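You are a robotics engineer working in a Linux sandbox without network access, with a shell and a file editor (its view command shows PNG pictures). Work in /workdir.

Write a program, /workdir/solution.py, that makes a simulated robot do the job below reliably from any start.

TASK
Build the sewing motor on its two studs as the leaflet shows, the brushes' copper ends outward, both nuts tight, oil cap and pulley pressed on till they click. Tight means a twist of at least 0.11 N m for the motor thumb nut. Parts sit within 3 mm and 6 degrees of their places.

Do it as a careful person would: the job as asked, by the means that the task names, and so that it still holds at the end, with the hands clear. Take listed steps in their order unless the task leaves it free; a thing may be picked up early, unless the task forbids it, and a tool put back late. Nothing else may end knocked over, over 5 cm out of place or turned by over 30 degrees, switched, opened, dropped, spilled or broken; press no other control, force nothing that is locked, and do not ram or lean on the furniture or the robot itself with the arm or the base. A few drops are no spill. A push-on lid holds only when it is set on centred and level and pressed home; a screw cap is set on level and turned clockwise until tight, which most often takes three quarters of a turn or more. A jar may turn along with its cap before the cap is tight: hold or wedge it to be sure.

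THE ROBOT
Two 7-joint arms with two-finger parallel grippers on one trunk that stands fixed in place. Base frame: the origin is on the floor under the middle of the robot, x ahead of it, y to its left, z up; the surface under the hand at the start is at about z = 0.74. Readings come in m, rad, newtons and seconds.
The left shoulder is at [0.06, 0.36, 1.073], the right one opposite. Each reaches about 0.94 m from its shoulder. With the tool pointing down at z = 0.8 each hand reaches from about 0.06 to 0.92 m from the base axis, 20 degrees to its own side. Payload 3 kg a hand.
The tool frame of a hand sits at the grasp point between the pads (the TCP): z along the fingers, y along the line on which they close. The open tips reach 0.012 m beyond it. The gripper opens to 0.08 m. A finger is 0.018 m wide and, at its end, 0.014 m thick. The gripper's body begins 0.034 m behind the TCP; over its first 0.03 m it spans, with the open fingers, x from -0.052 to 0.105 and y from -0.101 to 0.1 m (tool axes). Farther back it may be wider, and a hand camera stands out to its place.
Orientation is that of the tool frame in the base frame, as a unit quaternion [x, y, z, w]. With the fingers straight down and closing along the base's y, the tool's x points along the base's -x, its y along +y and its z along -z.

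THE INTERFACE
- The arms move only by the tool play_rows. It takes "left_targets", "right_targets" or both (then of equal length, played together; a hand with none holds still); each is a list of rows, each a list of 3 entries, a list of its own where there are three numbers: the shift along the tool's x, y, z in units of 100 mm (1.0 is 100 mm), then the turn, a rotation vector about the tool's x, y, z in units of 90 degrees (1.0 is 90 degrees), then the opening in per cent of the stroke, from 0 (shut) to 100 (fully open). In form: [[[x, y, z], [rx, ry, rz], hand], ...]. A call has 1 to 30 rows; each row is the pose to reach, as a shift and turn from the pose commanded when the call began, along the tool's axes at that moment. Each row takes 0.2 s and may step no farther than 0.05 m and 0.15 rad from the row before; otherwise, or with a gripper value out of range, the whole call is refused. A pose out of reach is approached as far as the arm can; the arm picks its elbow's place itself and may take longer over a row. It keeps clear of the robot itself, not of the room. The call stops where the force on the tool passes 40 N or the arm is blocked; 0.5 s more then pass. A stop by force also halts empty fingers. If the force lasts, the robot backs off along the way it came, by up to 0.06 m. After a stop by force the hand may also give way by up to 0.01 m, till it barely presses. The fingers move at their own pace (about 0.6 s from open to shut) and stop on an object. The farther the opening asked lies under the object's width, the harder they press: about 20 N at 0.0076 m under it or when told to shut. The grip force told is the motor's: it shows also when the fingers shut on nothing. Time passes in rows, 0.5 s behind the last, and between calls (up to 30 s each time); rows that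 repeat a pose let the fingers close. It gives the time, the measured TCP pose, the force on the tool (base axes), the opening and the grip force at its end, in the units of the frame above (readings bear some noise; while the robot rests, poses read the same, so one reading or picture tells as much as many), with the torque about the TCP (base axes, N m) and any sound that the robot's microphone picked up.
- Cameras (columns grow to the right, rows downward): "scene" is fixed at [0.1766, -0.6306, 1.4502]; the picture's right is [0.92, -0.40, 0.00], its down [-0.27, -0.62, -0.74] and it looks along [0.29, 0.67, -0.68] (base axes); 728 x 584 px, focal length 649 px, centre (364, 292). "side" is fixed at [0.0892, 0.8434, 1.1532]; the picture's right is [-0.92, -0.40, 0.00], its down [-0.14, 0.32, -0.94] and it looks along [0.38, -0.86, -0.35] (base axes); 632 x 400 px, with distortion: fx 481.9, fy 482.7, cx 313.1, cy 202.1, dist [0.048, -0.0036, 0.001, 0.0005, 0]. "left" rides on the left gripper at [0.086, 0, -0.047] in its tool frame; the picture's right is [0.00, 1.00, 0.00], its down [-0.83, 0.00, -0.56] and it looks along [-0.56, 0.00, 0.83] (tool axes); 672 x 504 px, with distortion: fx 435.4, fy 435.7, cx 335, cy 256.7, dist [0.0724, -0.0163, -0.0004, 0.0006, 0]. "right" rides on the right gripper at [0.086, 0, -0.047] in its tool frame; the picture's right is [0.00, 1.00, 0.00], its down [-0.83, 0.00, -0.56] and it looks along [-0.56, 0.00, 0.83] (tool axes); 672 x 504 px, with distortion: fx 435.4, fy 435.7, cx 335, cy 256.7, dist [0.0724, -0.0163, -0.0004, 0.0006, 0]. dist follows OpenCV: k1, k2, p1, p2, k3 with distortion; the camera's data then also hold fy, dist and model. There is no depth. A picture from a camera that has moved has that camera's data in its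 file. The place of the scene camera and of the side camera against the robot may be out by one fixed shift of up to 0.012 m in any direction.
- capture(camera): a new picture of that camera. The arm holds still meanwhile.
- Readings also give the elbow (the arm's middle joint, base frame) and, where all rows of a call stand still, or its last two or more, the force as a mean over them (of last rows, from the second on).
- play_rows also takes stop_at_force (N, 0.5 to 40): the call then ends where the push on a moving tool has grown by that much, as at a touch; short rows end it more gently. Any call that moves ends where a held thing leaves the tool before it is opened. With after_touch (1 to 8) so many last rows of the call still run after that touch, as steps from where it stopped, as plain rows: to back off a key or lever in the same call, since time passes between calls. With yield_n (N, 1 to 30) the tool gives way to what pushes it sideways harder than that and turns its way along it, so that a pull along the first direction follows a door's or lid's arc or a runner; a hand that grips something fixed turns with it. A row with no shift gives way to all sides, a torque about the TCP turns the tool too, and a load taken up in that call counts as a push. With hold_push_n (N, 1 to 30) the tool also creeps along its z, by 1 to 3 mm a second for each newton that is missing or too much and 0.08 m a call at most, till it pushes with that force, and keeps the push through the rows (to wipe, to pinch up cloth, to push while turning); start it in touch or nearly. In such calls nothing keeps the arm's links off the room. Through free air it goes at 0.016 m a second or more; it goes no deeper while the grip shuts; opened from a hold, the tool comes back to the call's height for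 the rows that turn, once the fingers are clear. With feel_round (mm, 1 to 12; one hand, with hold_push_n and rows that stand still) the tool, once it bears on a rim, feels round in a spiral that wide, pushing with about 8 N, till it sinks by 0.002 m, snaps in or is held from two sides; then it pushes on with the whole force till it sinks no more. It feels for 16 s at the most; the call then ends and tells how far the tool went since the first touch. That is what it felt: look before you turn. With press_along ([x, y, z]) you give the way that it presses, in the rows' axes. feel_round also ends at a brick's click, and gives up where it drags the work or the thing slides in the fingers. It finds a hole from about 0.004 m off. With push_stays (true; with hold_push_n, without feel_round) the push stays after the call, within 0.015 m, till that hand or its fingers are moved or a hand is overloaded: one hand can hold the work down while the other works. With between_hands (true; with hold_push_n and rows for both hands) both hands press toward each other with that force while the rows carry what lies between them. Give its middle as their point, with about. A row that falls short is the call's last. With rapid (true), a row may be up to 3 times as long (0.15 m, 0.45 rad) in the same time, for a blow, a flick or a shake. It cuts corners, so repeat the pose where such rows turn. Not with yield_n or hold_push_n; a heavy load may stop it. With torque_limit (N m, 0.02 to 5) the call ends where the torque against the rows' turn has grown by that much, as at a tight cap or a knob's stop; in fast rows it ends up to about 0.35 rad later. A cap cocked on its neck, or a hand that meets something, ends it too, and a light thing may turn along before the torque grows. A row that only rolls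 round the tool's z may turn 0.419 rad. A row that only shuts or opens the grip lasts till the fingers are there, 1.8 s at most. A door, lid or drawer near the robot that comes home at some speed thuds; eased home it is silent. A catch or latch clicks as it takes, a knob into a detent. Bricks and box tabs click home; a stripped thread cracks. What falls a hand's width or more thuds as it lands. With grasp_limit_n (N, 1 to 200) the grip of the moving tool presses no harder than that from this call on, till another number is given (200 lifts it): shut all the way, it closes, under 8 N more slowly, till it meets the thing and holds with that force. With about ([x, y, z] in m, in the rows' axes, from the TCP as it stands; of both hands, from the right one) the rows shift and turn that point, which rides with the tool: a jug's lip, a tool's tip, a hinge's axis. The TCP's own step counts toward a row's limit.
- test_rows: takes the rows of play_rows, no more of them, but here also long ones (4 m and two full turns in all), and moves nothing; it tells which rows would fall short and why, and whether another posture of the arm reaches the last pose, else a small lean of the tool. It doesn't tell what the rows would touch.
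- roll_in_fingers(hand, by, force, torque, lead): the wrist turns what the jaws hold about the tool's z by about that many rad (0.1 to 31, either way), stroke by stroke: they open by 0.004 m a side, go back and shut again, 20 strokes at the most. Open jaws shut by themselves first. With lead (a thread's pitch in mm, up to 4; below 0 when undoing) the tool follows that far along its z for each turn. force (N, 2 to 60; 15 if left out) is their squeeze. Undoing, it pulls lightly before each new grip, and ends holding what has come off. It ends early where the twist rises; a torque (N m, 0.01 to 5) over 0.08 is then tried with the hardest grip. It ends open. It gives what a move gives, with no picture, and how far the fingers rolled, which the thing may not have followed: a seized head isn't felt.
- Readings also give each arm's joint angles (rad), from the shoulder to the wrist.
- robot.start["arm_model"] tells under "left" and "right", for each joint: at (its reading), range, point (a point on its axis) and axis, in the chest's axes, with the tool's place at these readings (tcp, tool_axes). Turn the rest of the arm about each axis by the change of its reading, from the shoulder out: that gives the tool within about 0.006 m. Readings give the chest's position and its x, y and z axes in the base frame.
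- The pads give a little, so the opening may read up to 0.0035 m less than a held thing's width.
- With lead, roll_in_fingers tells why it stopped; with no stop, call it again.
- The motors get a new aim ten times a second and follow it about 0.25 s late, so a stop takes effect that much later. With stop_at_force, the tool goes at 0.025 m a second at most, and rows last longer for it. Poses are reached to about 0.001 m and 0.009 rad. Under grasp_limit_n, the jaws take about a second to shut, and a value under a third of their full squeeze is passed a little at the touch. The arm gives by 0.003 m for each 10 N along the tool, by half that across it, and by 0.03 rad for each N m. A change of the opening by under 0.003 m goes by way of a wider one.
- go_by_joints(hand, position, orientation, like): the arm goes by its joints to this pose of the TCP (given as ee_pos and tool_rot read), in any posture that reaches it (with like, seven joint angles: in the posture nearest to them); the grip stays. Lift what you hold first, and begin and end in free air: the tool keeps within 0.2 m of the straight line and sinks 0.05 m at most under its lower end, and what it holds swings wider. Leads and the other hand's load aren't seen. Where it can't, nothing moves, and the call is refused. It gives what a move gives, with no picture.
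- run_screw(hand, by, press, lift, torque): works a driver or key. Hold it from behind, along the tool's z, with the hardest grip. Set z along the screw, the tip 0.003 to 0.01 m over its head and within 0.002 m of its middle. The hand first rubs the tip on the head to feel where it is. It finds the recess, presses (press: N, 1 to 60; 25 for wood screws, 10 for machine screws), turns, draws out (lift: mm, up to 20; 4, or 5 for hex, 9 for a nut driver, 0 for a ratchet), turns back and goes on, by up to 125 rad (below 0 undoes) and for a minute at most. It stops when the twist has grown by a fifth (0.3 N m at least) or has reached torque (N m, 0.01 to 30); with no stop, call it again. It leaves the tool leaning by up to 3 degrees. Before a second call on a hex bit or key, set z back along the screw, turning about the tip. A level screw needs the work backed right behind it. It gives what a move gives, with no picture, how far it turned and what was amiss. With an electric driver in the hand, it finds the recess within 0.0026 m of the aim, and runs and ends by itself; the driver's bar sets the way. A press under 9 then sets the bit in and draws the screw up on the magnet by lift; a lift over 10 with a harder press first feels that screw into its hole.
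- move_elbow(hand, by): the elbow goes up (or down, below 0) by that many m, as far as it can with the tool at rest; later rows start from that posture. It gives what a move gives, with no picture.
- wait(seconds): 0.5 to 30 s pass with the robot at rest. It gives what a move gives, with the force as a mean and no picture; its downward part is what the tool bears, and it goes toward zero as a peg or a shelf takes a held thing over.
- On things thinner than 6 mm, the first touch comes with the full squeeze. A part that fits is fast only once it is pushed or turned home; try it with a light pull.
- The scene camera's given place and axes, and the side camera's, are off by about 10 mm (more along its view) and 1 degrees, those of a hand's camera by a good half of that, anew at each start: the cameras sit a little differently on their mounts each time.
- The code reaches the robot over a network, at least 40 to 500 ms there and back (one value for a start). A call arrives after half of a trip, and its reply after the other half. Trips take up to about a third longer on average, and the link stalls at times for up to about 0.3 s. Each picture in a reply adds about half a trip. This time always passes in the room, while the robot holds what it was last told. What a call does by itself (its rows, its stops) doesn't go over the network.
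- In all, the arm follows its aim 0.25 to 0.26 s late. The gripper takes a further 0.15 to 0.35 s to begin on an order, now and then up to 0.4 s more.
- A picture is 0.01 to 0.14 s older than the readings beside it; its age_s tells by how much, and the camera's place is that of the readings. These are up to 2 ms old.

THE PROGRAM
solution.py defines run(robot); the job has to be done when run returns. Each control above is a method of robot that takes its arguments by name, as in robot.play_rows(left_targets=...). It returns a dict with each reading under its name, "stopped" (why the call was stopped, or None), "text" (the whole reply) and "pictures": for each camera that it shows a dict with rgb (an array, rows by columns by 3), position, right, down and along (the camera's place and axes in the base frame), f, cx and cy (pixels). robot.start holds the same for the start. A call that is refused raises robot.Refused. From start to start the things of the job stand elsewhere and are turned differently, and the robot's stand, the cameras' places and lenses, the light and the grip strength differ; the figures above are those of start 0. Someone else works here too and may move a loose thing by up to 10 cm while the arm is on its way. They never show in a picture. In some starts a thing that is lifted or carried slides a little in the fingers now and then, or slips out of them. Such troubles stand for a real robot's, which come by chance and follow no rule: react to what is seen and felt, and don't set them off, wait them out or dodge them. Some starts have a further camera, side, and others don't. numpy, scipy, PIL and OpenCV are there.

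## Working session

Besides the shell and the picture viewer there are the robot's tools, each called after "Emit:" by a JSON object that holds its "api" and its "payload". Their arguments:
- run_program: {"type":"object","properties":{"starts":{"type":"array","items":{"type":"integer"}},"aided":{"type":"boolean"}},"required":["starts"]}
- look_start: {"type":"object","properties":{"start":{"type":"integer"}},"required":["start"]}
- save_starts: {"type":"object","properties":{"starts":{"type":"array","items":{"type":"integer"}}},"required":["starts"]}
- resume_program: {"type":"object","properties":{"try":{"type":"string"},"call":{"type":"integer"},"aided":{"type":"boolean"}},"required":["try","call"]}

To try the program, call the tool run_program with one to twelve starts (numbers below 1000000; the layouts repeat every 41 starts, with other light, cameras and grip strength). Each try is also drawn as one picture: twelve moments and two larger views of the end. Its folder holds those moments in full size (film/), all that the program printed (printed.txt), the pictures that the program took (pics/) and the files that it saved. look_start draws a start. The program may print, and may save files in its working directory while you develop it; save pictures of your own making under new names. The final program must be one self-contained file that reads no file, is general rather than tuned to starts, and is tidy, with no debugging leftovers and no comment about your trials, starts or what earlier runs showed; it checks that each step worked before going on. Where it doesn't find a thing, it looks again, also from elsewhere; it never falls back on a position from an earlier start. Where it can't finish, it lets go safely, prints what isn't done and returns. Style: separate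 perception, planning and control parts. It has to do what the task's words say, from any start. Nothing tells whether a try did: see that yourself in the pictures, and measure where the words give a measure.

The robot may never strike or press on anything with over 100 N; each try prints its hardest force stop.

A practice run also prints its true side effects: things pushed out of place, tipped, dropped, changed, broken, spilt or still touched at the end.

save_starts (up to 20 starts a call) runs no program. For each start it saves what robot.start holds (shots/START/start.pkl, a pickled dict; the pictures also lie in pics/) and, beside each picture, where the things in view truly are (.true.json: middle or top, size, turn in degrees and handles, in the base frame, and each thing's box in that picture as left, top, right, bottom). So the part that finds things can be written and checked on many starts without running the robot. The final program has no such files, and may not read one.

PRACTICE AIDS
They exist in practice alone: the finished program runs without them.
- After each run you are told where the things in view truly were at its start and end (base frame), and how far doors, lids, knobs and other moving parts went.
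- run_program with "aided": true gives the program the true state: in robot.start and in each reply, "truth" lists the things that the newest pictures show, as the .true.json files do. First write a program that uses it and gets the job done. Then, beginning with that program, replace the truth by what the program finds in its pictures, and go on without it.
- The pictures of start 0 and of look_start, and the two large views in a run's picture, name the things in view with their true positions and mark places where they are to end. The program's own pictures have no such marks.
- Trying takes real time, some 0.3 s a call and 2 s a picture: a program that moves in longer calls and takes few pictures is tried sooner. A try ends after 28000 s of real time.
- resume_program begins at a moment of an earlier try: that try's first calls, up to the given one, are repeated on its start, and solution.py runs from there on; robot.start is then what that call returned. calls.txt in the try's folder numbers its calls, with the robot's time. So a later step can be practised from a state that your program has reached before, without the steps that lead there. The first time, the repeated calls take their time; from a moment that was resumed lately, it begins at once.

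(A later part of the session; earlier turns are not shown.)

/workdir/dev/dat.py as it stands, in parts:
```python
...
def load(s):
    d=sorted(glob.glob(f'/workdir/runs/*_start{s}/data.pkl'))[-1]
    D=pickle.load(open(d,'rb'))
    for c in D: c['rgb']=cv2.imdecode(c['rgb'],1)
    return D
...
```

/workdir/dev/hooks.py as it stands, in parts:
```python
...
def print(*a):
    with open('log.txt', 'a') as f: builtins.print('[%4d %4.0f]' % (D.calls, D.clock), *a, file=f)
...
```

Emit:
{"api": "run_program", "payload": {"starts": [327,336,359,360,362,363,366,331,332,335,340,341]}}

```text
start 327: the program ran to its end; ended at 1400 s after 958 calls; force stops 0; side effects: none; picture: runs/042_start327/film.png
truly, at the start (base frame, m): lower end shield middle [0.586, -0.032, 0.825], turned -66.0 degrees; bearing bush middle [0.772, 0.234, 0.759], turned 99.0 degrees; felt oil wick middle [0.53, 0.176, 0.761], turned -90.0 degrees; bearing bush middle [0.715, 0.079, 0.759], turned 96.0 degrees; felt oil wick middle [0.53, -0.196, 0.761], turned -90.0 degrees; brush plate middle [0.606, 0.243, 0.76], turned 107.0 degrees; carbon brush middle [0.626, 0.328, 0.758], turned -74.0 degrees; carbon brush middle [0.44, 0.282, 0.746], turned 146.0 degrees; field stack middle [0.559, 0.377, 0.776], turned 28.0 degrees; armature middle [0.75, 0.127, 0.769], turned 114.0 degrees; cooling fan middle [0.61, -0.135, 0.762], turned -90.0 degrees; thrust washer middle [0.61, -0.205, 0.763], turned -90.0 degrees; upper end shield middle [0.735, -0.185, 0.764], turned 86.0 degrees; stud sleeve middle [0.53, -0.26, 0.761], turned -90.0 degrees; stud sleeve middle [0.53, -0.32, 0.761], turned -90.0 degrees; oil cap middle [0.75, 0.012, 0.757], turned -28.0 degrees
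truly, at the end (base frame, m): lower end shield middle [0.585, -0.032, 0.825], turned -66.0 degrees; bearing bush middle [0.586, -0.032, 0.877], turned 94.0 degrees; felt oil wick middle [0.586, -0.032, 0.88], turned -112.0 degrees; bearing bush middle [0.586, -0.032, 0.784], turned 76.0 degrees; felt oil wick middle [0.586, -0.032, 0.787], turned -83.0 degrees; brush plate middle [0.585, -0.033, 0.802], turned 114.0 degrees; carbon brush middle [0.601, -0.026, 0.803], turned -66.0 degrees; carbon brush middle [0.569, -0.04, 0.803], turned 114.0 degrees; field stack middle [0.586, -0.032, 0.834], turned -66.0 degrees; armature middle [0.586, -0.032, 0.84], turned 160.0 degrees; cooling fan middle [0.586, -0.032, 0.861], turned -113.0 degrees; thrust washer middle [0.586, -0.032, 0.868], turned -81.0 degrees; upper end shield middle [0.586, -0.032, 0.864], turned 114.0 degrees; stud sleeve middle [0.596, -0.056, 0.882], turned -64.0 degrees; stud sleeve middle [0.575, -0.008, 0.882], turned -43.0 degrees; oil cap middle [0.586, -0.032, 0.882], turned -108.0 degrees
brush plate: the brush plate slipped out
The motor is built.

start 336: the program ran to its end; ended at 1541 s after 994 calls; force stops 0; side effects: none; picture: runs/042_start336/film.png
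truly, at the start (base frame, m): lower end shield middle [0.498, 0.084, 0.825], turned -100.0 degrees; bearing bush middle [0.379, 0.068, 0.759], turned -15.0 degrees; felt oil wick middle [0.38, 0.226, 0.761], turned -90.0 degrees; bearing bush middle [0.423, -0.008, 0.759], turned 35.0 degrees; felt oil wick middle [0.38, -0.146, 0.761], turned -90.0 degrees; brush plate middle [0.346, -0.04, 0.76], turned -81.0 degrees; carbon brush middle [0.304, 0.395, 0.746], turned 28.0 degrees; carbon brush middle [0.455, 0.358, 0.758], turned -156.0 degrees; field stack middle [0.448, 0.279, 0.776], turned 0.0 degrees; armature middle [0.48, 0.405, 0.769], turned -93.0 degrees; cooling fan middle [0.46, -0.085, 0.762], turned -90.0 degrees; thrust washer middle [0.46, -0.155, 0.763], turned -90.0 degrees; upper end shield middle [0.583, -0.069, 0.764], turned 90.0 degrees; stud sleeve middle [0.38, -0.21, 0.761], turned -90.0 degrees; stud sleeve middle [0.38, -0.27, 0.761], turned -90.0 degrees; oil cap middle [0.324, -0.241, 0.757], turned -128.0 degrees
truly, at the end (base frame, m): lower end shield middle [0.498, 0.084, 0.825], turned -99.0 degrees; bearing bush middle [0.498, 0.083, 0.877], turned 6.0 degrees; felt oil wick middle [0.497, 0.083, 0.88], turned -99.0 degrees; bearing bush middle [0.497, 0.083, 0.784], turned 137.0 degrees; felt oil wick middle [0.498, 0.083, 0.787], turned -177.0 degrees; brush plate middle [0.498, 0.083, 0.802], turned -99.0 degrees; carbon brush middle [0.514, 0.08, 0.803], turned -99.0 degrees; carbon brush middle [0.481, 0.087, 0.803], turned 81.0 degrees; field stack middle [0.498, 0.083, 0.834], turned -100.0 degrees; armature middle [0.497, 0.083, 0.84], turned -58.0 degrees; cooling fan middle [0.497, 0.083, 0.861], turned -66.0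 degrees; thrust washer middle [0.497, 0.083, 0.868], turned -68.0 degrees; upper end shield middle [0.498, 0.083, 0.864], turned 81.0 degrees; stud sleeve middle [0.494, 0.057, 0.882], turned -59.0 degrees; stud sleeve middle [0.502, 0.109, 0.882], turned -65.0 degrees; oil cap middle [0.498, 0.083, 0.882], turned 12.0 degrees
The motor is built.

start 359: the program ran to its end; ended at 1332 s after 945 calls; force stops 0; side effects: none; picture: runs/042_start359/film.png
truly, at the start (base frame, m): lower end shield middle [0.57, 0.129, 0.825], turned -156.0 degrees; bearing bush middle [0.625, 0.357, 0.759], turned 1.0 degrees; felt oil wick middle [0.43, 0.276, 0.761], turned -90.0 degrees; bearing bush middle [0.552, -0.22, 0.759], turned 23.0 degrees; felt oil wick middle [0.43, -0.096, 0.761], turned -90.0 degrees; brush plate middle [0.516, 0.461, 0.76], turned 108.0 degrees; carbon brush middle [0.593, 0.285, 0.758], turned 126.0 degrees; carbon brush middle [0.383, 0.234, 0.758], turned 117.0 degrees; field stack middle [0.503, 0.322, 0.776], turned -97.0 degrees; armature middle [0.447, 0.061, 0.769], turned 57.0 degrees; cooling fan middle [0.51, -0.035, 0.762], turned -90.0 degrees; thrust washer middle [0.51, -0.105, 0.763], turned -90.0 degrees; upper end shield middle [0.631, -0.112, 0.764], turned 78.0 degrees; stud sleeve middle [0.43, -0.16, 0.761], turned -90.0 degrees; stud sleeve middle [0.43, -0.22, 0.761], turned -90.0 degrees; oil cap middle [0.527, -0.321, 0.752], turned 127.0 degrees
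truly, at the end (base frame, m): lower end shield middle [0.571, 0.129, 0.825], turned -157.0 degrees; bearing bush middle [0.571, 0.129, 0.784], turned -99.0 degrees; felt oil wick middle [0.571, 0.129, 0.787], turned -105.0 degrees; bearing bush middle [0.571, 0.129, 0.877], turned 41.0 degrees; felt oil wick middle [0.571, 0.129, 0.88], turned -58.0 degrees; brush plate middle [0.571, 0.129, 0.802], turned -157.0 degrees; carbon brush middle [0.578, 0.114, 0.803], turned -157.0 degrees; carbon brush middle [0.565, 0.145, 0.803], turned 23.0 degrees; field stack middle [0.571, 0.129, 0.834], turned -157.0 degrees; armature middle [0.571, 0.129, 0.84], turned -159.0 degrees; cooling fan middle [0.57, 0.129, 0.861], turned -108.0 degrees; thrust washer middle [0.571, 0.129, 0.868], turned -66.0 degrees; upper end shield middle [0.571, 0.129, 0.864], turned 23.0 degrees; stud sleeve middle [0.547, 0.119, 0.882], turned -72.0 degrees; stud sleeve middle [0.596, 0.139, 0.882], turned -70.0 degrees; oil cap middle [0.571, 0.129, 0.882], turned 33.0 degrees
fan: the fan has slid in the fingers
oil cap: the oil cap slipped out
oil cap: the oil cap has slid in the fingers
The motor is built.

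start 360: the program ran to its end; ended at 1821 s after 1099 calls; force stops 0; side effects: none; picture: runs/042_start360/film.png
truly, at the start (base frame, m): lower end shield middle [0.553, 0.057, 0.825], turned 9.0 degrees; bearing bush middle [0.4, 0.246, 0.747], turned 114.0 degrees; felt oil wick middle [0.48, 0.276, 0.761], turned -90.0 degrees; bearing bush middle [0.709, 0.18, 0.759], turned 47.0 degrees; felt oil wick middle [0.48, -0.096, 0.761], turned -90.0 degrees; brush plate middle [0.555, 0.439, 0.76], turned 86.0 degrees; carbon brush middle [0.391, 0.32, 0.746], turned -55.0 degrees; carbon brush middle [0.607, 0.386, 0.758], turned -159.0 degrees; field stack middle [0.469, 0.361, 0.776], turned -147.0 degrees; armature middle [0.448, 0.114, 0.769], turned 141.0 degrees; cooling fan middle [0.56, -0.035, 0.762], turned -90.0 degrees; thrust washer middle [0.56, -0.105, 0.763], turned -90.0 degrees; upper end shield middle [0.679, -0.025, 0.764], turned 108.0 degrees; stud sleeve middle [0.48, -0.16, 0.761], turned -90.0 degrees; stud sleeve middle [0.48, -0.22, 0.761], turned -90.0 degrees; oil cap middle [0.502, -0.268, 0.757], turned 57.0 degrees
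truly, at the end (base frame, m): lower end shield middle [0.571, 0.054, 0.825], turned 21.0 degrees; bearing bush middle [0.572, 0.054, 0.784], turned 121.0 degrees; bearing bush middle [0.571, 0.055, 0.877], turned 55.0 degrees; felt oil wick middle [0.572, 0.054, 0.787], turned -66.0 degrees; brush plate middle [0.571, 0.055, 0.802], turned 21.0 degrees; carbon brush middle [0.566, 0.07, 0.803], turned 21.0 degrees; carbon brush middle [0.578, 0.039, 0.803], turned -159.0 degrees; field stack middle [0.571, 0.054, 0.834], turned -158.0 degrees; armature middle [0.572, 0.055, 0.84], turned -114.0 degrees; cooling fan middle [0.572, 0.054, 0.861], turned -76.0 degrees; upper end shield middle [0.571, 0.055, 0.864], turned 21.0 degrees; stud sleeve middle [0.547, 0.045, 0.882], turned -57.0 degrees; stud sleeve middle [0.596, 0.064, 0.882], turned -65.0 degrees; oil cap middle [0.572, 0.054, 0.882], turned 49.0 degrees; motor thumb nut middle [0.546, 0.045, 0.894], turned -92.0 degrees; motor thumb nut middle [0.596, 0.064, 0.894], turned -161.0 degrees
first nut: the fingers lost the first nut
second nut: the fingers didn't get round the thumb nut
The motor is built.

start 362: the program ran to its end; ended at 1455 s after 1037 calls; force stops 0; side effects: none; picture: runs/042_start362/film.png
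truly, at the start (base frame, m): lower end shield middle [0.623, 0.021, 0.825], turned 77.0 degrees; bearing bush middle [0.387, -0.161, 0.747], turned -9.0 degrees; felt oil wick middle [0.48, 0.226, 0.761], turned -90.0 degrees; bearing bush middle [0.495, -0.022, 0.759], turned 11.0 degrees; felt oil wick middle [0.48, -0.146, 0.761], turned -90.0 degrees; brush plate middle [0.596, 0.147, 0.76], turned -49.0 degrees; carbon brush middle [0.489, 0.432, 0.758], turned 15.0 degrees; carbon brush middle [0.45, 0.152, 0.758], turned 174.0 degrees; field stack middle [0.478, 0.367, 0.776], turned -37.0 degrees; armature middle [0.532, 0.269, 0.769], turned 130.0 degrees; cooling fan middle [0.56, -0.085, 0.762], turned -90.0 degrees; thrust washer middle [0.56, -0.155, 0.763], turned -90.0 degrees; upper end shield middle [0.575, -0.36, 0.76], turned 70.0 degrees; stud sleeve middle [0.48, -0.21, 0.761], turned -90.0 degrees; stud sleeve middle [0.48, -0.27, 0.761], turned -90.0 degrees; oil cap middle [0.457, 0.048, 0.757], turned -18.0 degrees
truly, at the end (base frame, m): lower end shield middle [0.624, 0.022, 0.825], turned 76.0 degrees; bearing bush middle [0.624, 0.022, 0.784], turned -128.0 degrees; felt oil wick middle [0.624, 0.022, 0.88], turned -104.0 degrees; bearing bush middle [0.624, 0.022, 0.877], turned 20.0 degrees; felt oil wick middle [0.624, 0.022, 0.787], turned -88.0 degrees; brush plate middle [0.624, 0.022, 0.802], turned -104.0 degrees; carbon brush middle [0.607, 0.026, 0.803], turned 76.0 degrees; field stack middle [0.624, 0.022, 0.834], turned -104.0 degrees; armature middle [0.625, 0.021, 0.84], turned 178.0 degrees; cooling fan middle [0.624, 0.021, 0.861], turned -102.0 degrees; thrust washer middle [0.624, 0.021, 0.868], turned -70.0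 degrees; upper end shield middle [0.624, 0.022, 0.864], turned 76.0 degrees; stud sleeve middle [0.618, -0.004, 0.882], turned -74.0 degrees; stud sleeve middle [0.63, 0.047, 0.882], turned -68.0 degrees; oil cap middle [0.624, 0.022, 0.882], turned -151.0 degrees; motor thumb nut middle [0.63, 0.048, 0.894], turned -178.0 degrees
The motor is built.

start 363: the program ran to its end; ended at 1336 s after 1003 calls; force stops 1, the hardest at 40 N; side effects: none; picture: runs/042_start363/film.png
truly, at the start (base frame, m): lower end shield middle [0.34, 0.017, 0.825], turned 99.0 degrees; bearing bush middle [0.442, 0.225, 0.759], turned 93.0 degrees; felt oil wick middle [0.38, 0.176, 0.761], turned -90.0 degrees; bearing bush middle [0.447, 0.043, 0.759], turned -157.0 degrees; felt oil wick middle [0.38, -0.196, 0.761], turned -90.0 degrees; brush plate middle [0.559, -0.003, 0.76], turned -87.0 degrees; carbon brush middle [0.588, 0.088, 0.758], turned -110.0 degrees; carbon brush middle [0.339, 0.127, 0.758], turned 136.0 degrees; field stack middle [0.513, 0.175, 0.776], turned 173.0 degrees; armature middle [0.532, -0.074, 0.769], turned -171.0 degrees; cooling fan middle [0.46, -0.135, 0.762], turned -90.0 degrees; thrust washer middle [0.46, -0.205, 0.763], turned -90.0 degrees; upper end shield middle [0.341, -0.373, 0.764], turned 90.0 degrees; stud sleeve middle [0.38, -0.26, 0.761], turned -90.0 degrees; stud sleeve middle [0.38, -0.32, 0.761], turned -90.0 degrees; oil cap middle [0.526, -0.372, 0.757], turned -29.0 degrees
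truly, at the end (base frame, m): lower end shield middle [0.34, 0.017, 0.825], turned 99.0 degrees; bearing bush middle [0.341, 0.016, 0.877], turned -175.0 degrees; felt oil wick middle [0.34, 0.017, 0.787], turned -113.0 degrees; bearing bush middle [0.34, 0.017, 0.784], turned -26.0 degrees; felt oil wick middle [0.341, 0.016, 0.88], turned -81.0 degrees; brush plate middle [0.34, 0.017, 0.802], turned -81.0 degrees; carbon brush middle [0.356, 0.019, 0.803], turned -80.0 degrees; carbon brush middle [0.323, 0.014, 0.803], turned 100.0 degrees; field stack middle [0.339, 0.017, 0.834], turned 99.0 degrees; armature middle [0.34, 0.017, 0.84], turned -175.0 degrees; cooling fan middle [0.341, 0.017, 0.861], turned 172.0 degrees; thrust washer middle [0.341, 0.016, 0.868], turned -82.0 degrees; upper end shield middle [0.34, 0.017, 0.864], turned 100.0 degrees; stud sleeve middle [0.38, -0.26, 0.761], turned -90.0 degrees; stud sleeve middle [0.38, -0.32, 0.761], turned -90.0 degrees; oil cap middle [0.544, -0.406, 0.757], turned -52.0 degrees
lower bush: the grip on the bearing bush is 0.1 mm wide
oil cap: the grip on the oil cap is 0.0 mm wide
oil cap: the grip on the oil cap is 0.0 mm wide
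oil cap: the grip on the oil cap is 0.2 mm wide
oil cap: the grip on the oil cap is 0.1 mm wide
oil cap: the grip on the oil cap is 0.0 mm wide
oil cap: the grip on the oil cap is 0.1 mm wide
oil cap: the grip on the oil cap is 0.3 mm wide
Not done: the oil cap isn't fitted; the first sleeve isn't fitted; the second sleeve isn't fitted; the first nut isn't fitted; the second nut isn't fitted; the pulley isn't fitted

start 366: the program ran to its end; ended at 1364 s after 948 calls; force stops 0; side effects: none; picture: runs/042_start366/film.png
truly, at the start (base frame, m): lower end shield middle [0.441, 0.062, 0.825], turned 119.0 degrees; bearing bush middle [0.61, -0.009, 0.759], turned -73.0 degrees; felt oil wick middle [0.48, 0.226, 0.761], turned -90.0 degrees; bearing bush middle [0.607, -0.152, 0.759], turned -37.0 degrees; felt oil wick middle [0.48, -0.146, 0.761], turned -90.0 degrees; brush plate middle [0.574, 0.201, 0.76], turned 125.0 degrees; carbon brush middle [0.682, 0.367, 0.758], turned 116.0 degrees; carbon brush middle [0.402, 0.365, 0.746], turned -139.0 degrees; field stack middle [0.503, 0.35, 0.776], turned -17.0 degrees; armature middle [0.616, 0.391, 0.769], turned 109.0 degrees; cooling fan middle [0.56, -0.085, 0.762], turned -90.0 degrees; thrust washer middle [0.56, -0.155, 0.763], turned -90.0 degrees; upper end shield middle [0.638, 0.1, 0.764], turned 108.0 degrees; stud sleeve middle [0.48, -0.21, 0.761], turned -90.0 degrees; stud sleeve middle [0.48, -0.27, 0.761], turned -90.0 degrees; oil cap middle [0.424, -0.235, 0.757], turned -80.0 degrees
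truly, at the end (base frame, m): lower end shield middle [0.441, 0.062, 0.825], turned 118.0 degrees; bearing bush middle [0.441, 0.061, 0.784], turned -110.0 degrees; felt oil wick middle [0.441, 0.062, 0.787], turned 159.0 degrees; bearing bush middle [0.441, 0.062, 0.877], turned -51.0 degrees; felt oil wick middle [0.441, 0.062, 0.88], turned -70.0 degrees; brush plate middle [0.441, 0.062, 0.802], turned 118.0 degrees; carbon brush middle [0.427, 0.054, 0.803], turned 118.0 degrees; carbon brush middle [0.457, 0.07, 0.803], turned -62.0 degrees; field stack middle [0.441, 0.062, 0.834], turned -62.0 degrees; armature middle [0.442, 0.061, 0.84], turned -158.0 degrees; cooling fan middle [0.442, 0.061, 0.861], turned 27.0 degrees; upper end shield middle [0.441, 0.062, 0.864], turned 118.0 degrees; stud sleeve middle [0.454, 0.039, 0.882], turned -82.0 degrees; stud sleeve middle [0.429, 0.085, 0.882], turned -65.0 degrees; oil cap middle [0.441, 0.062, 0.882], turned 67.0 degrees; motor thumb nut middle [0.429, 0.085, 0.894], turned -157.0 degrees
fan: the fan has slid in the fingers
The motor is built.

start 331: the program ran to its end; ended at 1685 s after 969 calls; force stops 0; side effects: none; picture: runs/042_start331/film.png
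truly, at the start (base frame, m): lower end shield middle [0.336, -0.004, 0.825], turned -16.0 degrees; bearing bush middle [0.284, -0.113, 0.759], turned 43.0 degrees; felt oil wick middle [0.33, 0.176, 0.761], turned -90.0 degrees; bearing bush middle [0.471, 0.171, 0.759], turned 29.0 degrees; felt oil wick middle [0.33, -0.196, 0.761], turned -90.0 degrees; brush plate middle [0.445, 0.346, 0.76], turned -95.0 degrees; carbon brush middle [0.243, 0.169, 0.746], turned 103.0 degrees; carbon brush middle [0.543, 0.045, 0.758], turned -9.0 degrees; field stack middle [0.482, -0.026, 0.776], turned 72.0 degrees; armature middle [0.519, 0.31, 0.77], turned -96.0 degrees; cooling fan middle [0.41, -0.135, 0.762], turned -90.0 degrees; thrust washer middle [0.41, -0.205, 0.763], turned -90.0 degrees; upper end shield middle [0.528, -0.14, 0.764], turned 95.0 degrees; stud sleeve middle [0.33, -0.26, 0.761], turned -90.0 degrees; stud sleeve middle [0.33, -0.32, 0.761], turned -90.0 degrees; oil cap middle [0.254, -0.34, 0.751], turned -69.0 degrees
truly, at the end (base frame, m): lower end shield middle [0.336, -0.006, 0.825], turned -18.0 degrees; bearing bush middle [0.336, -0.006, 0.877], turned 85.0 degrees; felt oil wick middle [0.336, -0.006, 0.787], turned -123.0 degrees; bearing bush middle [0.336, -0.006, 0.784], turned 75.0 degrees; felt oil wick middle [0.336, -0.006, 0.88], turned -78.0 degrees; brush plate middle [0.336, -0.005, 0.802], turned 163.0 degrees; carbon brush middle [0.342, 0.011, 0.803], turned -17.0 degrees; carbon brush middle [0.331, -0.022, 0.803], turned 163.0 degrees; field stack middle [0.336, -0.005, 0.834], turned 163.0 degrees; armature middle [0.336, -0.006, 0.84], turned -125.0 degrees; cooling fan middle [0.336, -0.006, 0.861], turned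 -91.0 degrees; upper end shield middle [0.336, -0.005, 0.864], turned 162.0 degrees; stud sleeve middle [0.361, -0.013, 0.882], turned -78.0 degrees; stud sleeve middle [0.311, 0.003, 0.882], turned -80.0 degrees; oil cap middle [0.336, -0.005, 0.882], turned 96.0 degrees; motor thumb nut middle [0.361, -0.014, 0.894], turned -91.0 degrees
oil cap: no clear way for the left arm
oil cap: the oil cap has slid in the fingers
The motor is built.

start 332: the program ran to its end; ended at 1988 s after 1083 calls; force stops 0; side effects: none; picture: runs/042_start332/film.png
truly, at the start (base frame, m): lower end shield middle [0.479, 0.072, 0.825], turned -36.0 degrees; bearing bush middle [0.338, 0.501, 0.748], turned 180.0 degrees; felt oil wick middle [0.33, 0.276, 0.761], turned -90.0 degrees; bearing bush middle [0.237, 0.274, 0.747], turned -26.0 degrees; felt oil wick middle [0.33, -0.096, 0.761], turned -90.0 degrees; brush plate middle [0.482, -0.08, 0.76], turned -82.0 degrees; carbon brush middle [0.291, 0.136, 0.758], turned -111.0 degrees; carbon brush middle [0.464, 0.425, 0.758], turned 72.0 degrees; field stack middle [0.401, 0.216, 0.776], turned 129.0 degrees; armature middle [0.413, 0.406, 0.769], turned -34.0 degrees; cooling fan middle [0.41, -0.035, 0.762], turned -90.0 degrees; thrust washer middle [0.41, -0.105, 0.763], turned -90.0 degrees; upper end shield middle [0.595, -0.232, 0.76], turned 126.0 degrees; stud sleeve middle [0.33, -0.16, 0.761], turned -90.0 degrees; stud sleeve middle [0.33, -0.22, 0.761], turned -90.0 degrees; oil cap middle [0.369, 0.037, 0.757], turned 139.0 degrees
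truly, at the end (base frame, m): lower end shield middle [0.479, 0.072, 0.825], turned -37.0 degrees; bearing bush middle [0.48, 0.072, 0.877], turned 111.0 degrees; felt oil wick middle [0.48, 0.072, 0.88], turned -49.0 degrees; bearing bush middle [0.48, 0.072, 0.784], turned 72.0 degrees; felt oil wick middle [0.48, 0.072, 0.787], turned -82.0 degrees; brush plate middle [0.479, 0.072, 0.802], turned -37.0 degrees; carbon brush middle [0.468, 0.058, 0.803], turned 143.0 degrees; carbon brush middle [0.489, 0.085, 0.803], turned -37.0 degrees; field stack middle [0.48, 0.072, 0.834], turned 144.0 degrees; armature middle [0.48, 0.072, 0.84], turned 158.0 degrees; cooling fan middle [0.48, 0.072, 0.861], turned -48.0 degrees; thrust washer middle [0.48, 0.072, 0.868], turned -61.0 degrees; upper end shield middle [0.48, 0.072, 0.864], turned 143.0 degrees; stud sleeve middle [0.501, 0.057, 0.882], turned -63.0 degrees; stud sleeve middle [0.458, 0.087, 0.882], turned -59.0 degrees; oil cap middle [0.48, 0.072, 0.882], turned 131.0 degrees
second brush: the second brush has slid in the fingers
The motor is built.

start 335: the program ran to its end; ended at 1735 s after 925 calls; force stops 0; side effects: none; picture: runs/042_start335/film.png
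truly, at the start (base frame, m): lower end shield middle [0.536, 0.006, 0.825], turned 89.0 degrees; bearing bush middle [0.481, 0.3, 0.759], turned 60.0 degrees; felt oil wick middle [0.43, 0.176, 0.761], turned -90.0 degrees; bearing bush middle [0.61, -0.349, 0.759], turned 4.0 degrees; felt oil wick middle [0.43, -0.196, 0.761], turned -90.0 degrees; brush plate middle [0.622, 0.171, 0.76], turned 12.0 degrees; carbon brush middle [0.389, -0.008, 0.758], turned -27.0 degrees; carbon brush middle [0.407, 0.125, 0.758], turned 114.0 degrees; field stack middle [0.526, 0.362, 0.776], turned -9.0 degrees; armature middle [0.458, 0.036, 0.769], turned -176.0 degrees; cooling fan middle [0.51, -0.135, 0.762], turned -90.0 degrees; thrust washer middle [0.51, -0.205, 0.763], turned -90.0 degrees; upper end shield middle [0.631, -0.19, 0.764], turned 159.0 degrees; stud sleeve middle [0.43, -0.26, 0.761], turned -90.0 degrees; stud sleeve middle [0.43, -0.32, 0.761], turned -90.0 degrees; oil cap middle [0.349, -0.153, 0.745], turned 67.0 degrees
truly, at the end (base frame, m): lower end shield middle [0.536, 0.007, 0.825], turned 91.0 degrees; bearing bush middle [0.536, 0.007, 0.784], turned 136.0 degrees; felt oil wick middle [0.536, 0.007, 0.88], turned -11.0 degrees; bearing bush middle [0.535, 0.007, 0.877], turned 57.0 degrees; felt oil wick middle [0.536, 0.007, 0.787], turned -74.0 degrees; brush plate middle [0.535, 0.007, 0.802], turned 91.0 degrees; carbon brush middle [0.552, 0.008, 0.803], turned -89.0 degrees; carbon brush middle [0.519, 0.007, 0.803], turned 91.0 degrees; field stack middle [0.535, 0.007, 0.834], turned 91.0 degrees; armature middle [0.535, 0.007, 0.84], turned 175.0 degrees; cooling fan middle [0.536, 0.007, 0.861], turned -76.0 degrees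; thrust washer middle [0.535, 0.007, 0.868], turned -74.0 degrees; upper end shield middle [0.535, 0.007, 0.864], turned -89.0 degrees; stud sleeve middle [0.537, -0.019, 0.882], turned -61.0 degrees; stud sleeve middle [0.535, 0.033, 0.882], turned -49.0 degrees; oil cap middle [0.535, 0.007, 0.882], turned -7.0 degrees
upper wick: the oil wick slipped out
The motor is built.

start 340: the program ran to its end; ended at 1371 s after 998 calls; force stops 0; side effects: none; picture: runs/042_start340/film.png
truly, at the start (base frame, m): lower end shield middle [0.478, -0.023, 0.825], turned -156.0 degrees; bearing bush middle [0.258, 0.063, 0.747], turned -55.0 degrees; felt oil wick middle [0.33, 0.126, 0.761], turned -90.0 degrees; bearing bush middle [0.365, -0.319, 0.759], turned -99.0 degrees; felt oil wick middle [0.33, -0.246, 0.761], turned -90.0 degrees; brush plate middle [0.261, 0.158, 0.758], turned -11.0 degrees; carbon brush middle [0.366, 0.283, 0.758], turned -126.0 degrees; carbon brush middle [0.281, 0.33, 0.758], turned -54.0 degrees; field stack middle [0.532, 0.099, 0.776], turned -38.0 degrees; armature middle [0.336, -0.019, 0.769], turned -175.0 degrees; cooling fan middle [0.41, -0.185, 0.762], turned -90.0 degrees; thrust washer middle [0.41, -0.255, 0.763], turned -90.0 degrees; upper end shield middle [0.482, -0.247, 0.764], turned -164.0 degrees; stud sleeve middle [0.33, -0.31, 0.761], turned -90.0 degrees; stud sleeve middle [0.33, -0.37, 0.761], turned -90.0 degrees; oil cap middle [0.246, -0.328, 0.745], turned -160.0 degrees
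truly, at the end (base frame, m): lower end shield middle [0.48, -0.022, 0.825], turned -156.0 degrees; bearing bush middle [0.48, -0.021, 0.784], turned -32.0 degrees; felt oil wick middle [0.48, -0.021, 0.787], turned -94.0 degrees; bearing bush middle [0.479, -0.021, 0.877], turned -10.0 degrees; felt oil wick middle [0.479, -0.021, 0.88], turned -69.0 degrees; brush plate middle [0.479, -0.021, 0.802], turned 24.0 degrees; carbon brush middle [0.473, -0.006, 0.803], turned 24.0 degrees; carbon brush middle [0.487, -0.036, 0.803], turned -156.0 degrees; field stack middle [0.479, -0.021, 0.834], turned 24.0 degrees; armature middle [0.479, -0.021, 0.84], turned 58.0 degrees; cooling fan middle [0.479, -0.02, 0.861], turned -51.0 degrees; thrust washer middle [0.479, -0.021, 0.868], turned -64.0 degrees; upper end shield middle [0.479, -0.021, 0.864], turned -156.0 degrees; stud sleeve middle [0.456, -0.033, 0.882], turned -66.0 degrees; stud sleeve middle [0.503, -0.011, 0.882], turned -70.0 degrees; oil cap middle [0.479, -0.021, 0.882], turned -45.0 degrees
field stack: the field stack slipped out
fan: the fan has slid in the fingers
the left arm didn't get there (out of reach)
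no clear way for the left arm
The motor is built.

start 341: the program ran to its end; ended at 1333 s after 928 calls; force stops 0; side effects: none; picture: runs/042_start341/film.png
truly, at the start (base frame, m): lower end shield middle [0.408, 0.061, 0.825], turned -62.0 degrees; bearing bush middle [0.608, 0.304, 0.759], turned 2.0 degrees; felt oil wick middle [0.43, 0.276, 0.761], turned -90.0 degrees; bearing bush middle [0.702, -0.153, 0.747], turned 127.0 degrees; felt oil wick middle [0.43, -0.096, 0.761], turned -90.0 degrees; brush plate middle [0.559, 0.213, 0.76], turned -45.0 degrees; carbon brush middle [0.661, 0.164, 0.758], turned 154.0 degrees; carbon brush middle [0.498, 0.415, 0.758], turned 79.0 degrees; field stack middle [0.502, 0.471, 0.776], turned -87.0 degrees; armature middle [0.396, 0.177, 0.769], turned 88.0 degrees; cooling fan middle [0.51, -0.035, 0.762], turned -90.0 degrees; thrust washer middle [0.51, -0.105, 0.763], turned -90.0 degrees; upper end shield middle [0.632, -0.07, 0.764], turned -54.0 degrees; stud sleeve middle [0.43, -0.16, 0.761], turned -90.0 degrees; stud sleeve middle [0.43, -0.22, 0.761], turned -90.0 degrees; oil cap middle [0.654, 0.082, 0.757], turned 82.0 degrees
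truly, at the end (base frame, m): lower end shield middle [0.409, 0.061, 0.825], turned -62.0 degrees; bearing bush middle [0.408, 0.061, 0.784], turned 79.0 degrees; felt oil wick middle [0.408, 0.061, 0.787], turned -121.0 degrees; bearing bush middle [0.408, 0.061, 0.877], turned 62.0 degrees; felt oil wick middle [0.408, 0.061, 0.88], turned -69.0 degrees; brush plate middle [0.408, 0.061, 0.802], turned -62.0 degrees; carbon brush middle [0.393, 0.053, 0.803], turned 118.0 degrees; carbon brush middle [0.424, 0.069, 0.803], turned -62.0 degrees; field stack middle [0.409, 0.061, 0.834], turned -62.0 degrees; armature middle [0.408, 0.061, 0.84], turned 41.0 degrees; cooling fan middle [0.408, 0.061, 0.861], turned -138.0 degrees; thrust washer middle [0.408, 0.061, 0.868], turned -94.0 degrees; upper end shield middle [0.409, 0.061, 0.864], turned -62.0 degrees; stud sleeve middle [0.421, 0.038, 0.882], turned -64.0 degrees; stud sleeve middle [0.396, 0.084, 0.882], turned -56.0 degrees; oil cap middle [0.409, 0.061, 0.882], turned -129.0 degrees
first brush: the fingers didn't get round the carbon brush
The motor is built.
```

```bash
cd /workdir; cp solution.py /tmp/sol_042.py; rm -rf /tmp/src_042; cp -r src /tmp/src_042; ls runs/042_start363 runs/042_start363/film; ls runs/042_start363/pics | wc -l; ls runs/042_start363/pics | tail -70 | tr '\n' ' '; echo; head -c 1500 runs/042_start363/calls.txt; echo; grep -n -i "force" runs/042_start363/calls.txt | grep -v stop_at_force | head
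```

```text
runs/042_start363:
calls.txt
film
film.png
pics
printed.txt
solution.py

runs/042_start363/film:
00_0s.png
01_39s.png
02_104s.png
03_153s.png
04_215s.png
05_295s.png
06_468s.png
07_640s.png
08_792s.png
09_926s.png
10_1143s.png
11_1336s.png
446
873_right.json 873_right.png 878_right.json 878_right.png 889_right.json 889_right.png 892_right.json 892_right.png 895_right.json 895_right.png 899_right.json 899_right.png 903_right.json 903_right.png 906_right.json 906_right.png 909_right.json 909_right.png 912_right.json 912_right.png 915_right.json 915_right.png 918_right.json 918_right.png 921_right.json 921_right.png 924_right.json 924_right.png 928_right.json 928_right.png 931_right.json 931_right.png 934_right.json 934_right.png 937_right.json 937_right.png 940_right.json 940_right.png 943_right.json 943_right.png 946_right.json 946_right.png 949_right.json 949_right.png 952_right.json 952_right.png 955_right.json 955_right.png 965_right.json 965_right.png 968_right.json 968_right.png 971_right.json 971_right.png 975_right.json 975_right.png 981_right.json 981_right.png 984_right.json 984_right.png 987_right.json 987_right.png 990_right.json 990_right.png 993_right.json 993_right.png 996_right.json 996_right.png 999_right.json 999_right.png 
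1 1.3 s play_rows
2 2.5 s play_rows
3 4.2 s go_by_joints
4 5.3 s wait
5 5.4 s capture
6 7.5 s go_by_joints
7 8.6 s wait
8 8.7 s capture
9 12.1 s go_by_joints
10 13.9 s go_by_joints
11 15.0 s wait
12 15.1 s capture
13 17.2 s go_by_joints
14 18.3 s wait
15 18.4 s capture
16 19.9 s go_by_joints
17 21.0 s wait
18 21.1 s capture
19 23.3 s go_by_joints
20 24.4 s wait
21 24.5 s capture
22 26.4 s go_by_joints
23 27.5 s wait
24 27.6 s capture
25 30.7 s go_by_joints
26 31.8 s wait
27 31.9 s capture
28 39.1 s go_by_joints
29 40.2 s wait
30 40.4 s capture
31 43.2 s go_by_joints
32 44.3 s wait
33 44.4 s capture
34 47.9 s go_by_joints
35 50.1 s go_by_joints
36 51.2 s wait
37 51.3 s capture
38 53.5 s go_by_joints
39 54.6 s wait
40 54.7 s capture
41 56.0 s go_by_joints
42 57.1 s wait
43 57.2 s capture
44 59.4 s go_by_joints
45 60.5 s wait
46 60.6 s capture
47 63.7 s go_by_joints
48 64.8 s wait
49 64.9 s capture
50 67.9 s go_by_joints
51 69.0 s wait
52 69.1 s capture
53 72.2 s go_by_joints
54 73.3 s wait
55 73.4 s capture
56 76.3 s go_by_joints
57 77.4 s wait
58 77.5 s capture
59 97.9 s go_by_joints
60 99.0 s wait
61 99.1 s capture
62 102.8 s go_by_joints
63 103.9 s wait
64 104.0 s capture
65 108.1 s go_by_joints
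66 109.2 s wait
67 109.3 s capture
68 113.1 s go_by_joints
69 114.2 s wait
70 114.3 s capture
71 115.5 s play_rows
72 120.8 s go_by_joints
73 121.8 s play_rows
74 122.9 s wait
75 123.0 s capture
76 124.3 s play_rows
77 127.3 s go_by_joints
78 128.3 s play_rows
79 129.4 s wait
80 129.
```

View /workdir/runs/042_start363/film.png

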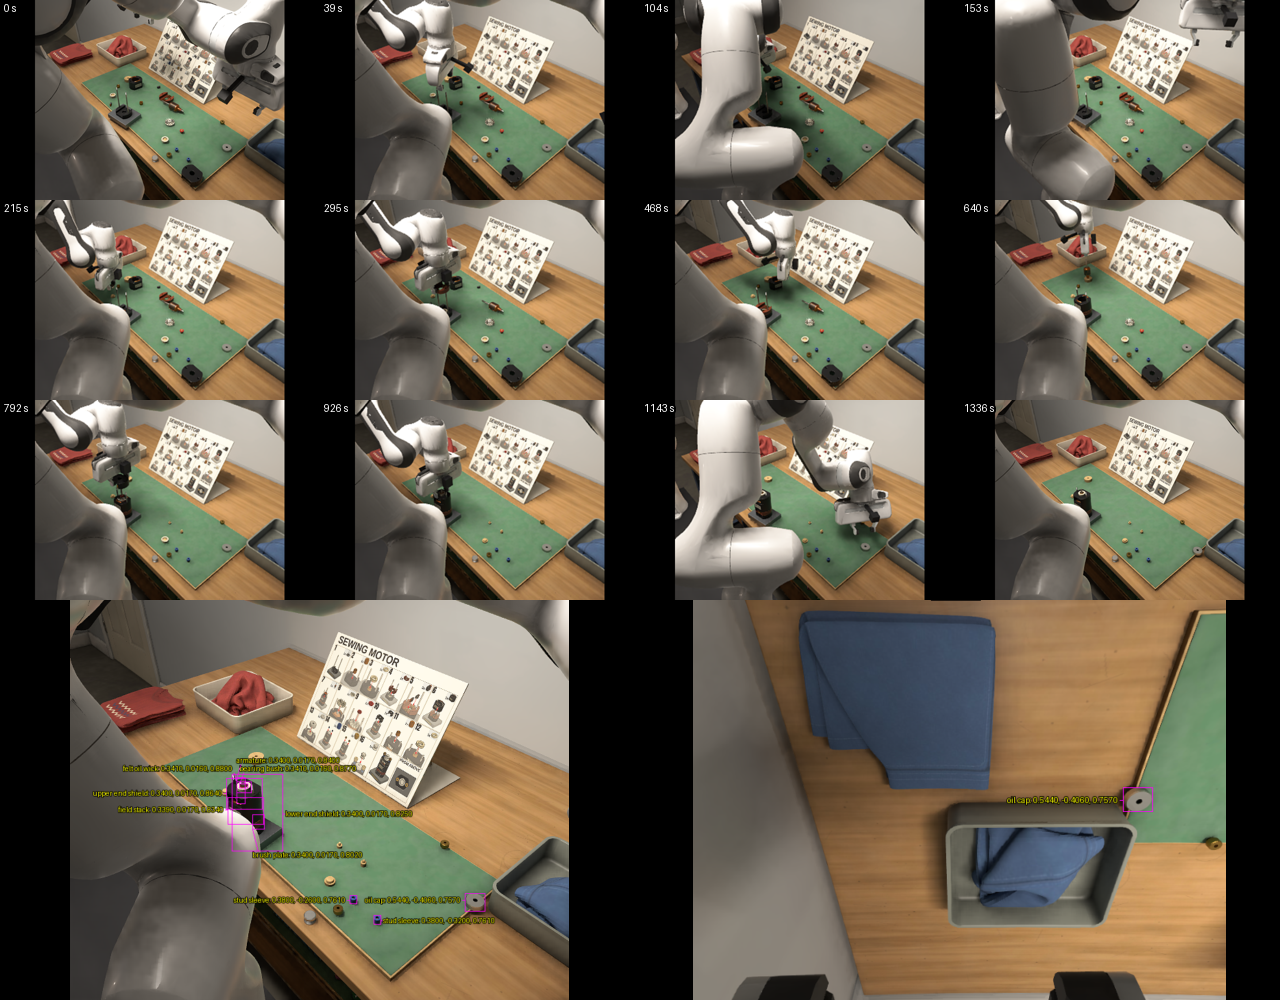

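```bash
cd /workdir; awk '$1>=745' runs/042_start363/calls.txt | awk '{printf "%s:%s:%s ", $1,$2,substr($4,1,4)}' | fold -w 200; echo; python - <<'E'
import json,glob,numpy as np,os
d='runs/042_start363/pics/'
for f in sorted(glob.glob(d+'*.json')):
    n=int(os.path.basename(f).split('_')[0])
    if n>=745:
        j=json.load(open(f)); 
        r,dn,al=[np.array(j[k]) for k in('right','down','along')]
        tz=-0.56*dn+0.83*al; tx=-0.83*dn-0.56*al
        tcp=np.array(j['position'])-0.086*tx+0.047*tz
        if tcp[2]<0.84: print(os.path.basename(f),np.round(tcp,4),'z',np.round(tz,2),'y',np.round(r,2))
E
```

```text
745:980.1:wait 746:980.2:capt 747:981.2:go_b 748:982.3:wait 749:982.5:capt 750:983.6:go_b 751:984.7:wait 752:984.8:capt 753:986.0:go_b 754:987.1:wait 755:987.2:capt 756:988.1:play 757:990.3:play 758:9
91.4:wait 759:993.2:play 760:994.6:play 761:996.0:play 762:998.5:go_b 763:999.7:play 764:1000.8:wait 765:1000.9:capt 766:1003.6:go_b 767:1004.7:wait 768:1004.9:capt 769:1008.8:go_b 770:1009.9:wait 771
:1010.0:capt 772:1011.5:play 773:1017.5:go_b 774:1018.6:wait 775:1018.7:capt 776:1022.0:play 777:1024.8:go_b 778:1025.5:play 779:1026.7:wait 780:1026.8:capt 781:1027.8:go_b 782:1028.9:wait 783:1029.0:
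capt 784:1030.1:go_b 785:1031.2:wait 786:1031.3:capt 787:1032.5:go_b 788:1033.6:wait 789:1033.7:capt 790:1034.8:go_b 791:1035.9:wait 792:1036.0:capt 793:1037.2:go_b 794:1038.4:wait 795:1038.5:capt 796
:1039.5:go_b 797:1040.6:wait 798:1040.7:capt 799:1041.6:play 800:1043.9:play 801:1045.0:wait 802:1046.6:play 803:1048.0:play 804:1049.4:play 805:1052.3:go_b 806:1053.6:play 807:1054.7:wait 808:1054.8:
capt 809:1057.6:go_b 810:1058.7:wait 811:1058.8:capt 812:1062.7:go_b 813:1063.8:wait 814:1063.9:capt 815:1065.4:play 816:1071.4:go_b 817:1072.5:wait 818:1072.6:capt 819:1075.9:play 820:1078.8:go_b 821
:1079.8:play 822:1081.0:wait 823:1081.1:capt 824:1082.0:play 825:1084.2:play 826:1085.3:wait 827:1086.9:play 828:1088.3:play 829:1089.8:play 830:1092.2:go_b 831:1093.4:play 832:1094.5:wait 833:1094.6:
capt 834:1097.4:go_b 835:1098.5:wait 836:1098.6:capt 837:1102.5:go_b 838:1103.6:wait 839:1103.7:capt 840:1105.2:play 841:1111.2:go_b 842:1112.3:wait 843:1112.4:capt 844:1116.0:play 845:1120.2:go_b 846
:1121.2:wait 847:1121.3:capt 848:1122.9:go_b 849:1124.0:wait 850:1124.1:capt 851:1125.7:go_b 852:1126.8:wait 853:1127.0:capt 854:1128.7:go_b 855:1129.8:wait 856:1129.9:capt 857:1131.5:go_b 858:1132.7:
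wait 859:1132.8:capt 860:1134.5:go_b 861:1135.6:wait 862:1135.7:capt 863:1137.4:go_b 864:1138.5:wait 865:1138.6:capt 866:1140.2:go_b 867:1141.3:wait 868:1141.4:capt 869:1143.1:go_b 870:1144.2:wait 871
:1144.3:capt 872:1146.0:go_b 873:1147.0:wait 874:1147.1:capt 875:1148.8:go_b 876:1149.9:wait 877:1150.0:capt 878:1151.6:go_b 879:1152.7:wait 880:1152.8:capt 881:1154.5:go_b 882:1155.5:wait 883:1155.6:
capt 884:1157.3:go_b 885:1158.4:wait 886:1158.5:capt 887:1160.1:go_b 888:1161.3:wait 889:1161.4:capt 890:1163.1:go_b 891:1164.2:wait 892:1164.3:capt 893:1166.0:go_b 894:1167.1:wait 895:1167.2:capt 896
:1168.9:go_b 897:1170.0:wait 898:1170.1:capt 899:1171.2:play 900:1173.4:play 901:1174.5:wait 902:1175.9:play 903:1177.3:play 904:1178.7:play 905:1181.0:go_b 906:1182.2:play 907:1183.3:wait 908:1183.4:
capt 909:1186.6:go_b 910:1187.7:wait 911:1187.8:capt 912:1191.7:go_b 913:1192.8:wait 914:1192.9:capt 915:1194.3:play 916:1200.4:go_b 917:1201.5:wait 918:1201.6:capt 919:1205.4:play 920:1207.9:go_b 921
:1208.8:play 922:1209.9:wait 923:1210.0:capt 924:1211.5:go_b 925:1212.7:wait 926:1212.8:capt 927:1214.3:go_b 928:1215.3:wait 929:1215.5:capt 930:1217.2:go_b 931:1218.3:wait 932:1218.5:capt 933:1220.3:
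go_b 934:1221.3:wait 935:1221.5:capt 936:1223.2:go_b 937:1224.3:wait 938:1224.4:capt 939:1226.2:go_b 940:1227.3:wait 941:1227.4:capt 942:1228.3:play 943:1230.5:play 944:1231.6:wait 945:1232.9:play 946
:1234.2:play 947:1235.6:play 948:1239.2:go_b 949:1240.4:play 950:1241.5:wait 951:1241.6:capt 952:1244.5:go_b 953:1245.6:wait 954:1245.7:capt 955:1249.6:go_b 956:1250.7:wait 957:1250.8:capt 958:1252.2:
play 959:1258.2:go_b 960:1259.3:wait 961:1259.4:capt 962:1266.2:go_b 963:1267.6:play 964:1269.8:go_b 965:1272.8:go_b 966:1274.4:play 967:1275.5:wait 968:1275.6:capt 969:1276.5:play 970:1278.7:play 971
:1279.8:wait 972:1281.4:play 973:1282.8:play 974:1284.2:play 975:1285.3:play 976:1287.5:go_b 977:1289.5:go_b 978:1292.4:go_b 979:1293.5:wait 980:1293.6:capt 981:1296.4:go_b 982:1297.5:wait 983:1297.6:
capt 984:1301.5:go_b 985:1302.6:wait 986:1302.7:capt 987:1304.1:play 988:1310.1:go_b 989:1311.2:wait 990:1311.3:capt 991:1315.0:play 992:1319.7:go_b 993:1320.6:play 994:1321.7:wait 995:1321.8:capt 996
:1322.8:play 997:1325.0:play 998:1326.0:wait 999:1327.5:play 1000:1328.9:play 1001:1330.3:play 1002:1331.3:play 1003:1335.9:go_b 
1027_left.json [ 0.5077 -0.3559  0.8184] z [ 0.29 -0.41 -0.87] y [-0.81 -0.59  0.01]
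1054_right.json [ 0.5049 -0.3466  0.8159] z [ 0.35 -0.52 -0.78] y [-0.84 -0.55 -0.01]
745_left.json [ 0.3879 -0.1987  0.8213] z [-0.01 -0.   -1.  ] y [ 1.    0.01 -0.01]
748_left.json [ 0.3801 -0.1984  0.8209] z [-0.01 -0.   -1.  ] y [ 1.    0.01 -0.01]
755_left.json [ 0.3799 -0.1977  0.7712] z [-0.01 -0.   -1.  ] y [ 1.    0.01 -0.01]
800_right.json [ 0.5257 -0.3713  0.8254] z [-0.   -0.04 -1.  ] y [ 0.9   0.43 -0.02]
803_right.json [ 0.5255 -0.3711  0.8254] z [ 0.01 -0.03 -1.  ] y [ 0.89  0.45 -0.01]
806_right.json [ 0.5249 -0.3721  0.8252] z [ 0.02 -0.03 -1.  ] y [0.85 0.53 0.  ]
809_right.json [ 0.5248 -0.3718  0.8252] z [ 0.02 -0.03 -1.  ] y [ 0.78  0.63 -0.01]
834_right.json [ 0.5263 -0.3753  0.8253] z [-0.03  0.01 -1.  ] y [ 1.   -0.09 -0.03]
837_right.json [ 0.5267 -0.3753  0.8246] z [-0.04  0.   -1.  ] y [ 1.   -0.03 -0.04]
841_right.json [ 0.5269 -0.3741  0.8246] z [-0.03 -0.02 -1.  ] y [ 1.   -0.03 -0.03]
844_right.json [ 0.5262 -0.3734  0.8247] z [-0.03 -0.03 -1.  ] y [ 1.    0.02 -0.03]
847_right.json [ 0.5251 -0.3729  0.8245] z [-0.02 -0.04 -1.  ] y [ 1.   -0.07 -0.01]
850_right.json [ 0.5244 -0.3729  0.8246] z [-0.01 -0.04 -1.  ] y [ 0.99  0.12 -0.01]
853_right.json [ 0.5245 -0.3727  0.8247] z [ 0.   -0.04 -1.  ] y [ 0.99  0.13 -0.  ]
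878_right.json [ 0.5263 -0.3748  0.8252] z [-0.01  0.03 -1.  ] y [0.25 0.97 0.03]
903_right.json [ 0.5398 -0.3445  0.8197] z [-0.28 -0.41 -0.87] y [-0.86  0.51  0.03]
906_right.json [ 0.543  -0.3423  0.8197] z [-0.3  -0.41 -0.87] y [-0.83  0.56  0.02]
909_right.json [ 0.5412 -0.3414  0.8196] z [-0.26 -0.43 -0.87] y [-0.87  0.5   0.01]
912_right.json [ 0.5378 -0.3394  0.8198] z [-0.2  -0.46 -0.87] y [-0.91  0.41 -0.  ]
915_right.json [ 0.5388 -0.3402  0.82  ] z [-0.23 -0.44 -0.87] y [-0.9   0.44  0.01]
918_right.json [ 0.5424 -0.3418  0.8197] z [-0.28 -0.41 -0.87] y [-0.83  0.56  0.  ]
921_right.json [ 0.5379 -0.3395  0.8196] z [-0.21 -0.45 -0.87] y [-0.89  0.45 -0.02]
924_right.json [ 0.5399 -0.3405  0.82  ] z [-0.24 -0.43 -0.87] y [-0.87  0.49 -0.  ]
928_right.json [ 0.5393 -0.3405  0.8194] z [-0.24 -0.44 -0.87] y [-0.87  0.5  -0.02]
931_right.json [ 0.5412 -0.3415  0.8194] z [-0.27 -0.42 -0.87] y [-0.84  0.54 -0.  ]
934_right.json [ 0.5412 -0.3412  0.8194] z [-0.26 -0.42 -0.87] y [-0.83  0.55 -0.02]
937_right.json [ 0.542  -0.3427  0.8195] z [-0.29 -0.4  -0.87] y [-0.8   0.59 -0.  ]
940_right.json [ 0.5426 -0.3421  0.8196] z [-0.29 -0.4  -0.87] y [-0.8   0.61 -0.01]
943_right.json [ 0.5386 -0.3401  0.8196] z [-0.22 -0.45 -0.87] y [-0.89  0.45 -0.01]
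946_right.json [ 0.5387 -0.34    0.8196] z [-0.23 -0.45 -0.87] y [-0.9   0.45  0.01]
949_right.json [ 0.5422 -0.3424  0.8195] z [-0.29 -0.41 -0.87] y [-0.82  0.57 -0.  ]
952_right.json [ 0.542  -0.3425  0.8194] z [-0.28 -0.41 -0.87] y [-0.81  0.59 -0.02]
955_right.json [ 0.5375 -0.34    0.8196] z [-0.2  -0.46 -0.87] y [-0.91  0.42 -0.01]
981_right.json [ 0.498  -0.3904  0.8189] z [ 0.43  0.25 -0.87] y [ 0.44 -0.9  -0.04]
984_right.json [ 0.4947 -0.3923  0.8189] z [ 0.44  0.24 -0.87] y [ 0.41 -0.91 -0.04]
987_right.json [ 0.4941 -0.3923  0.8189] z [ 0.44  0.23 -0.87] y [ 0.41 -0.91 -0.03]
990_right.json [ 0.493  -0.3893  0.8193] z [ 0.46  0.18 -0.87] y [ 0.34 -0.94 -0.02]
993_right.json [ 0.4952 -0.3908  0.8191] z [ 0.44  0.24 -0.87] y [ 0.46 -0.89 -0.01]
996_right.json [ 0.4942 -0.3904  0.819 ] z [ 0.45  0.21 -0.87] y [ 0.42 -0.91  0.  ]
999_right.json [ 0.4955 -0.3926  0.819 ] z [ 0.43  0.25 -0.87] y [ 0.5  -0.87 -0.01]
```

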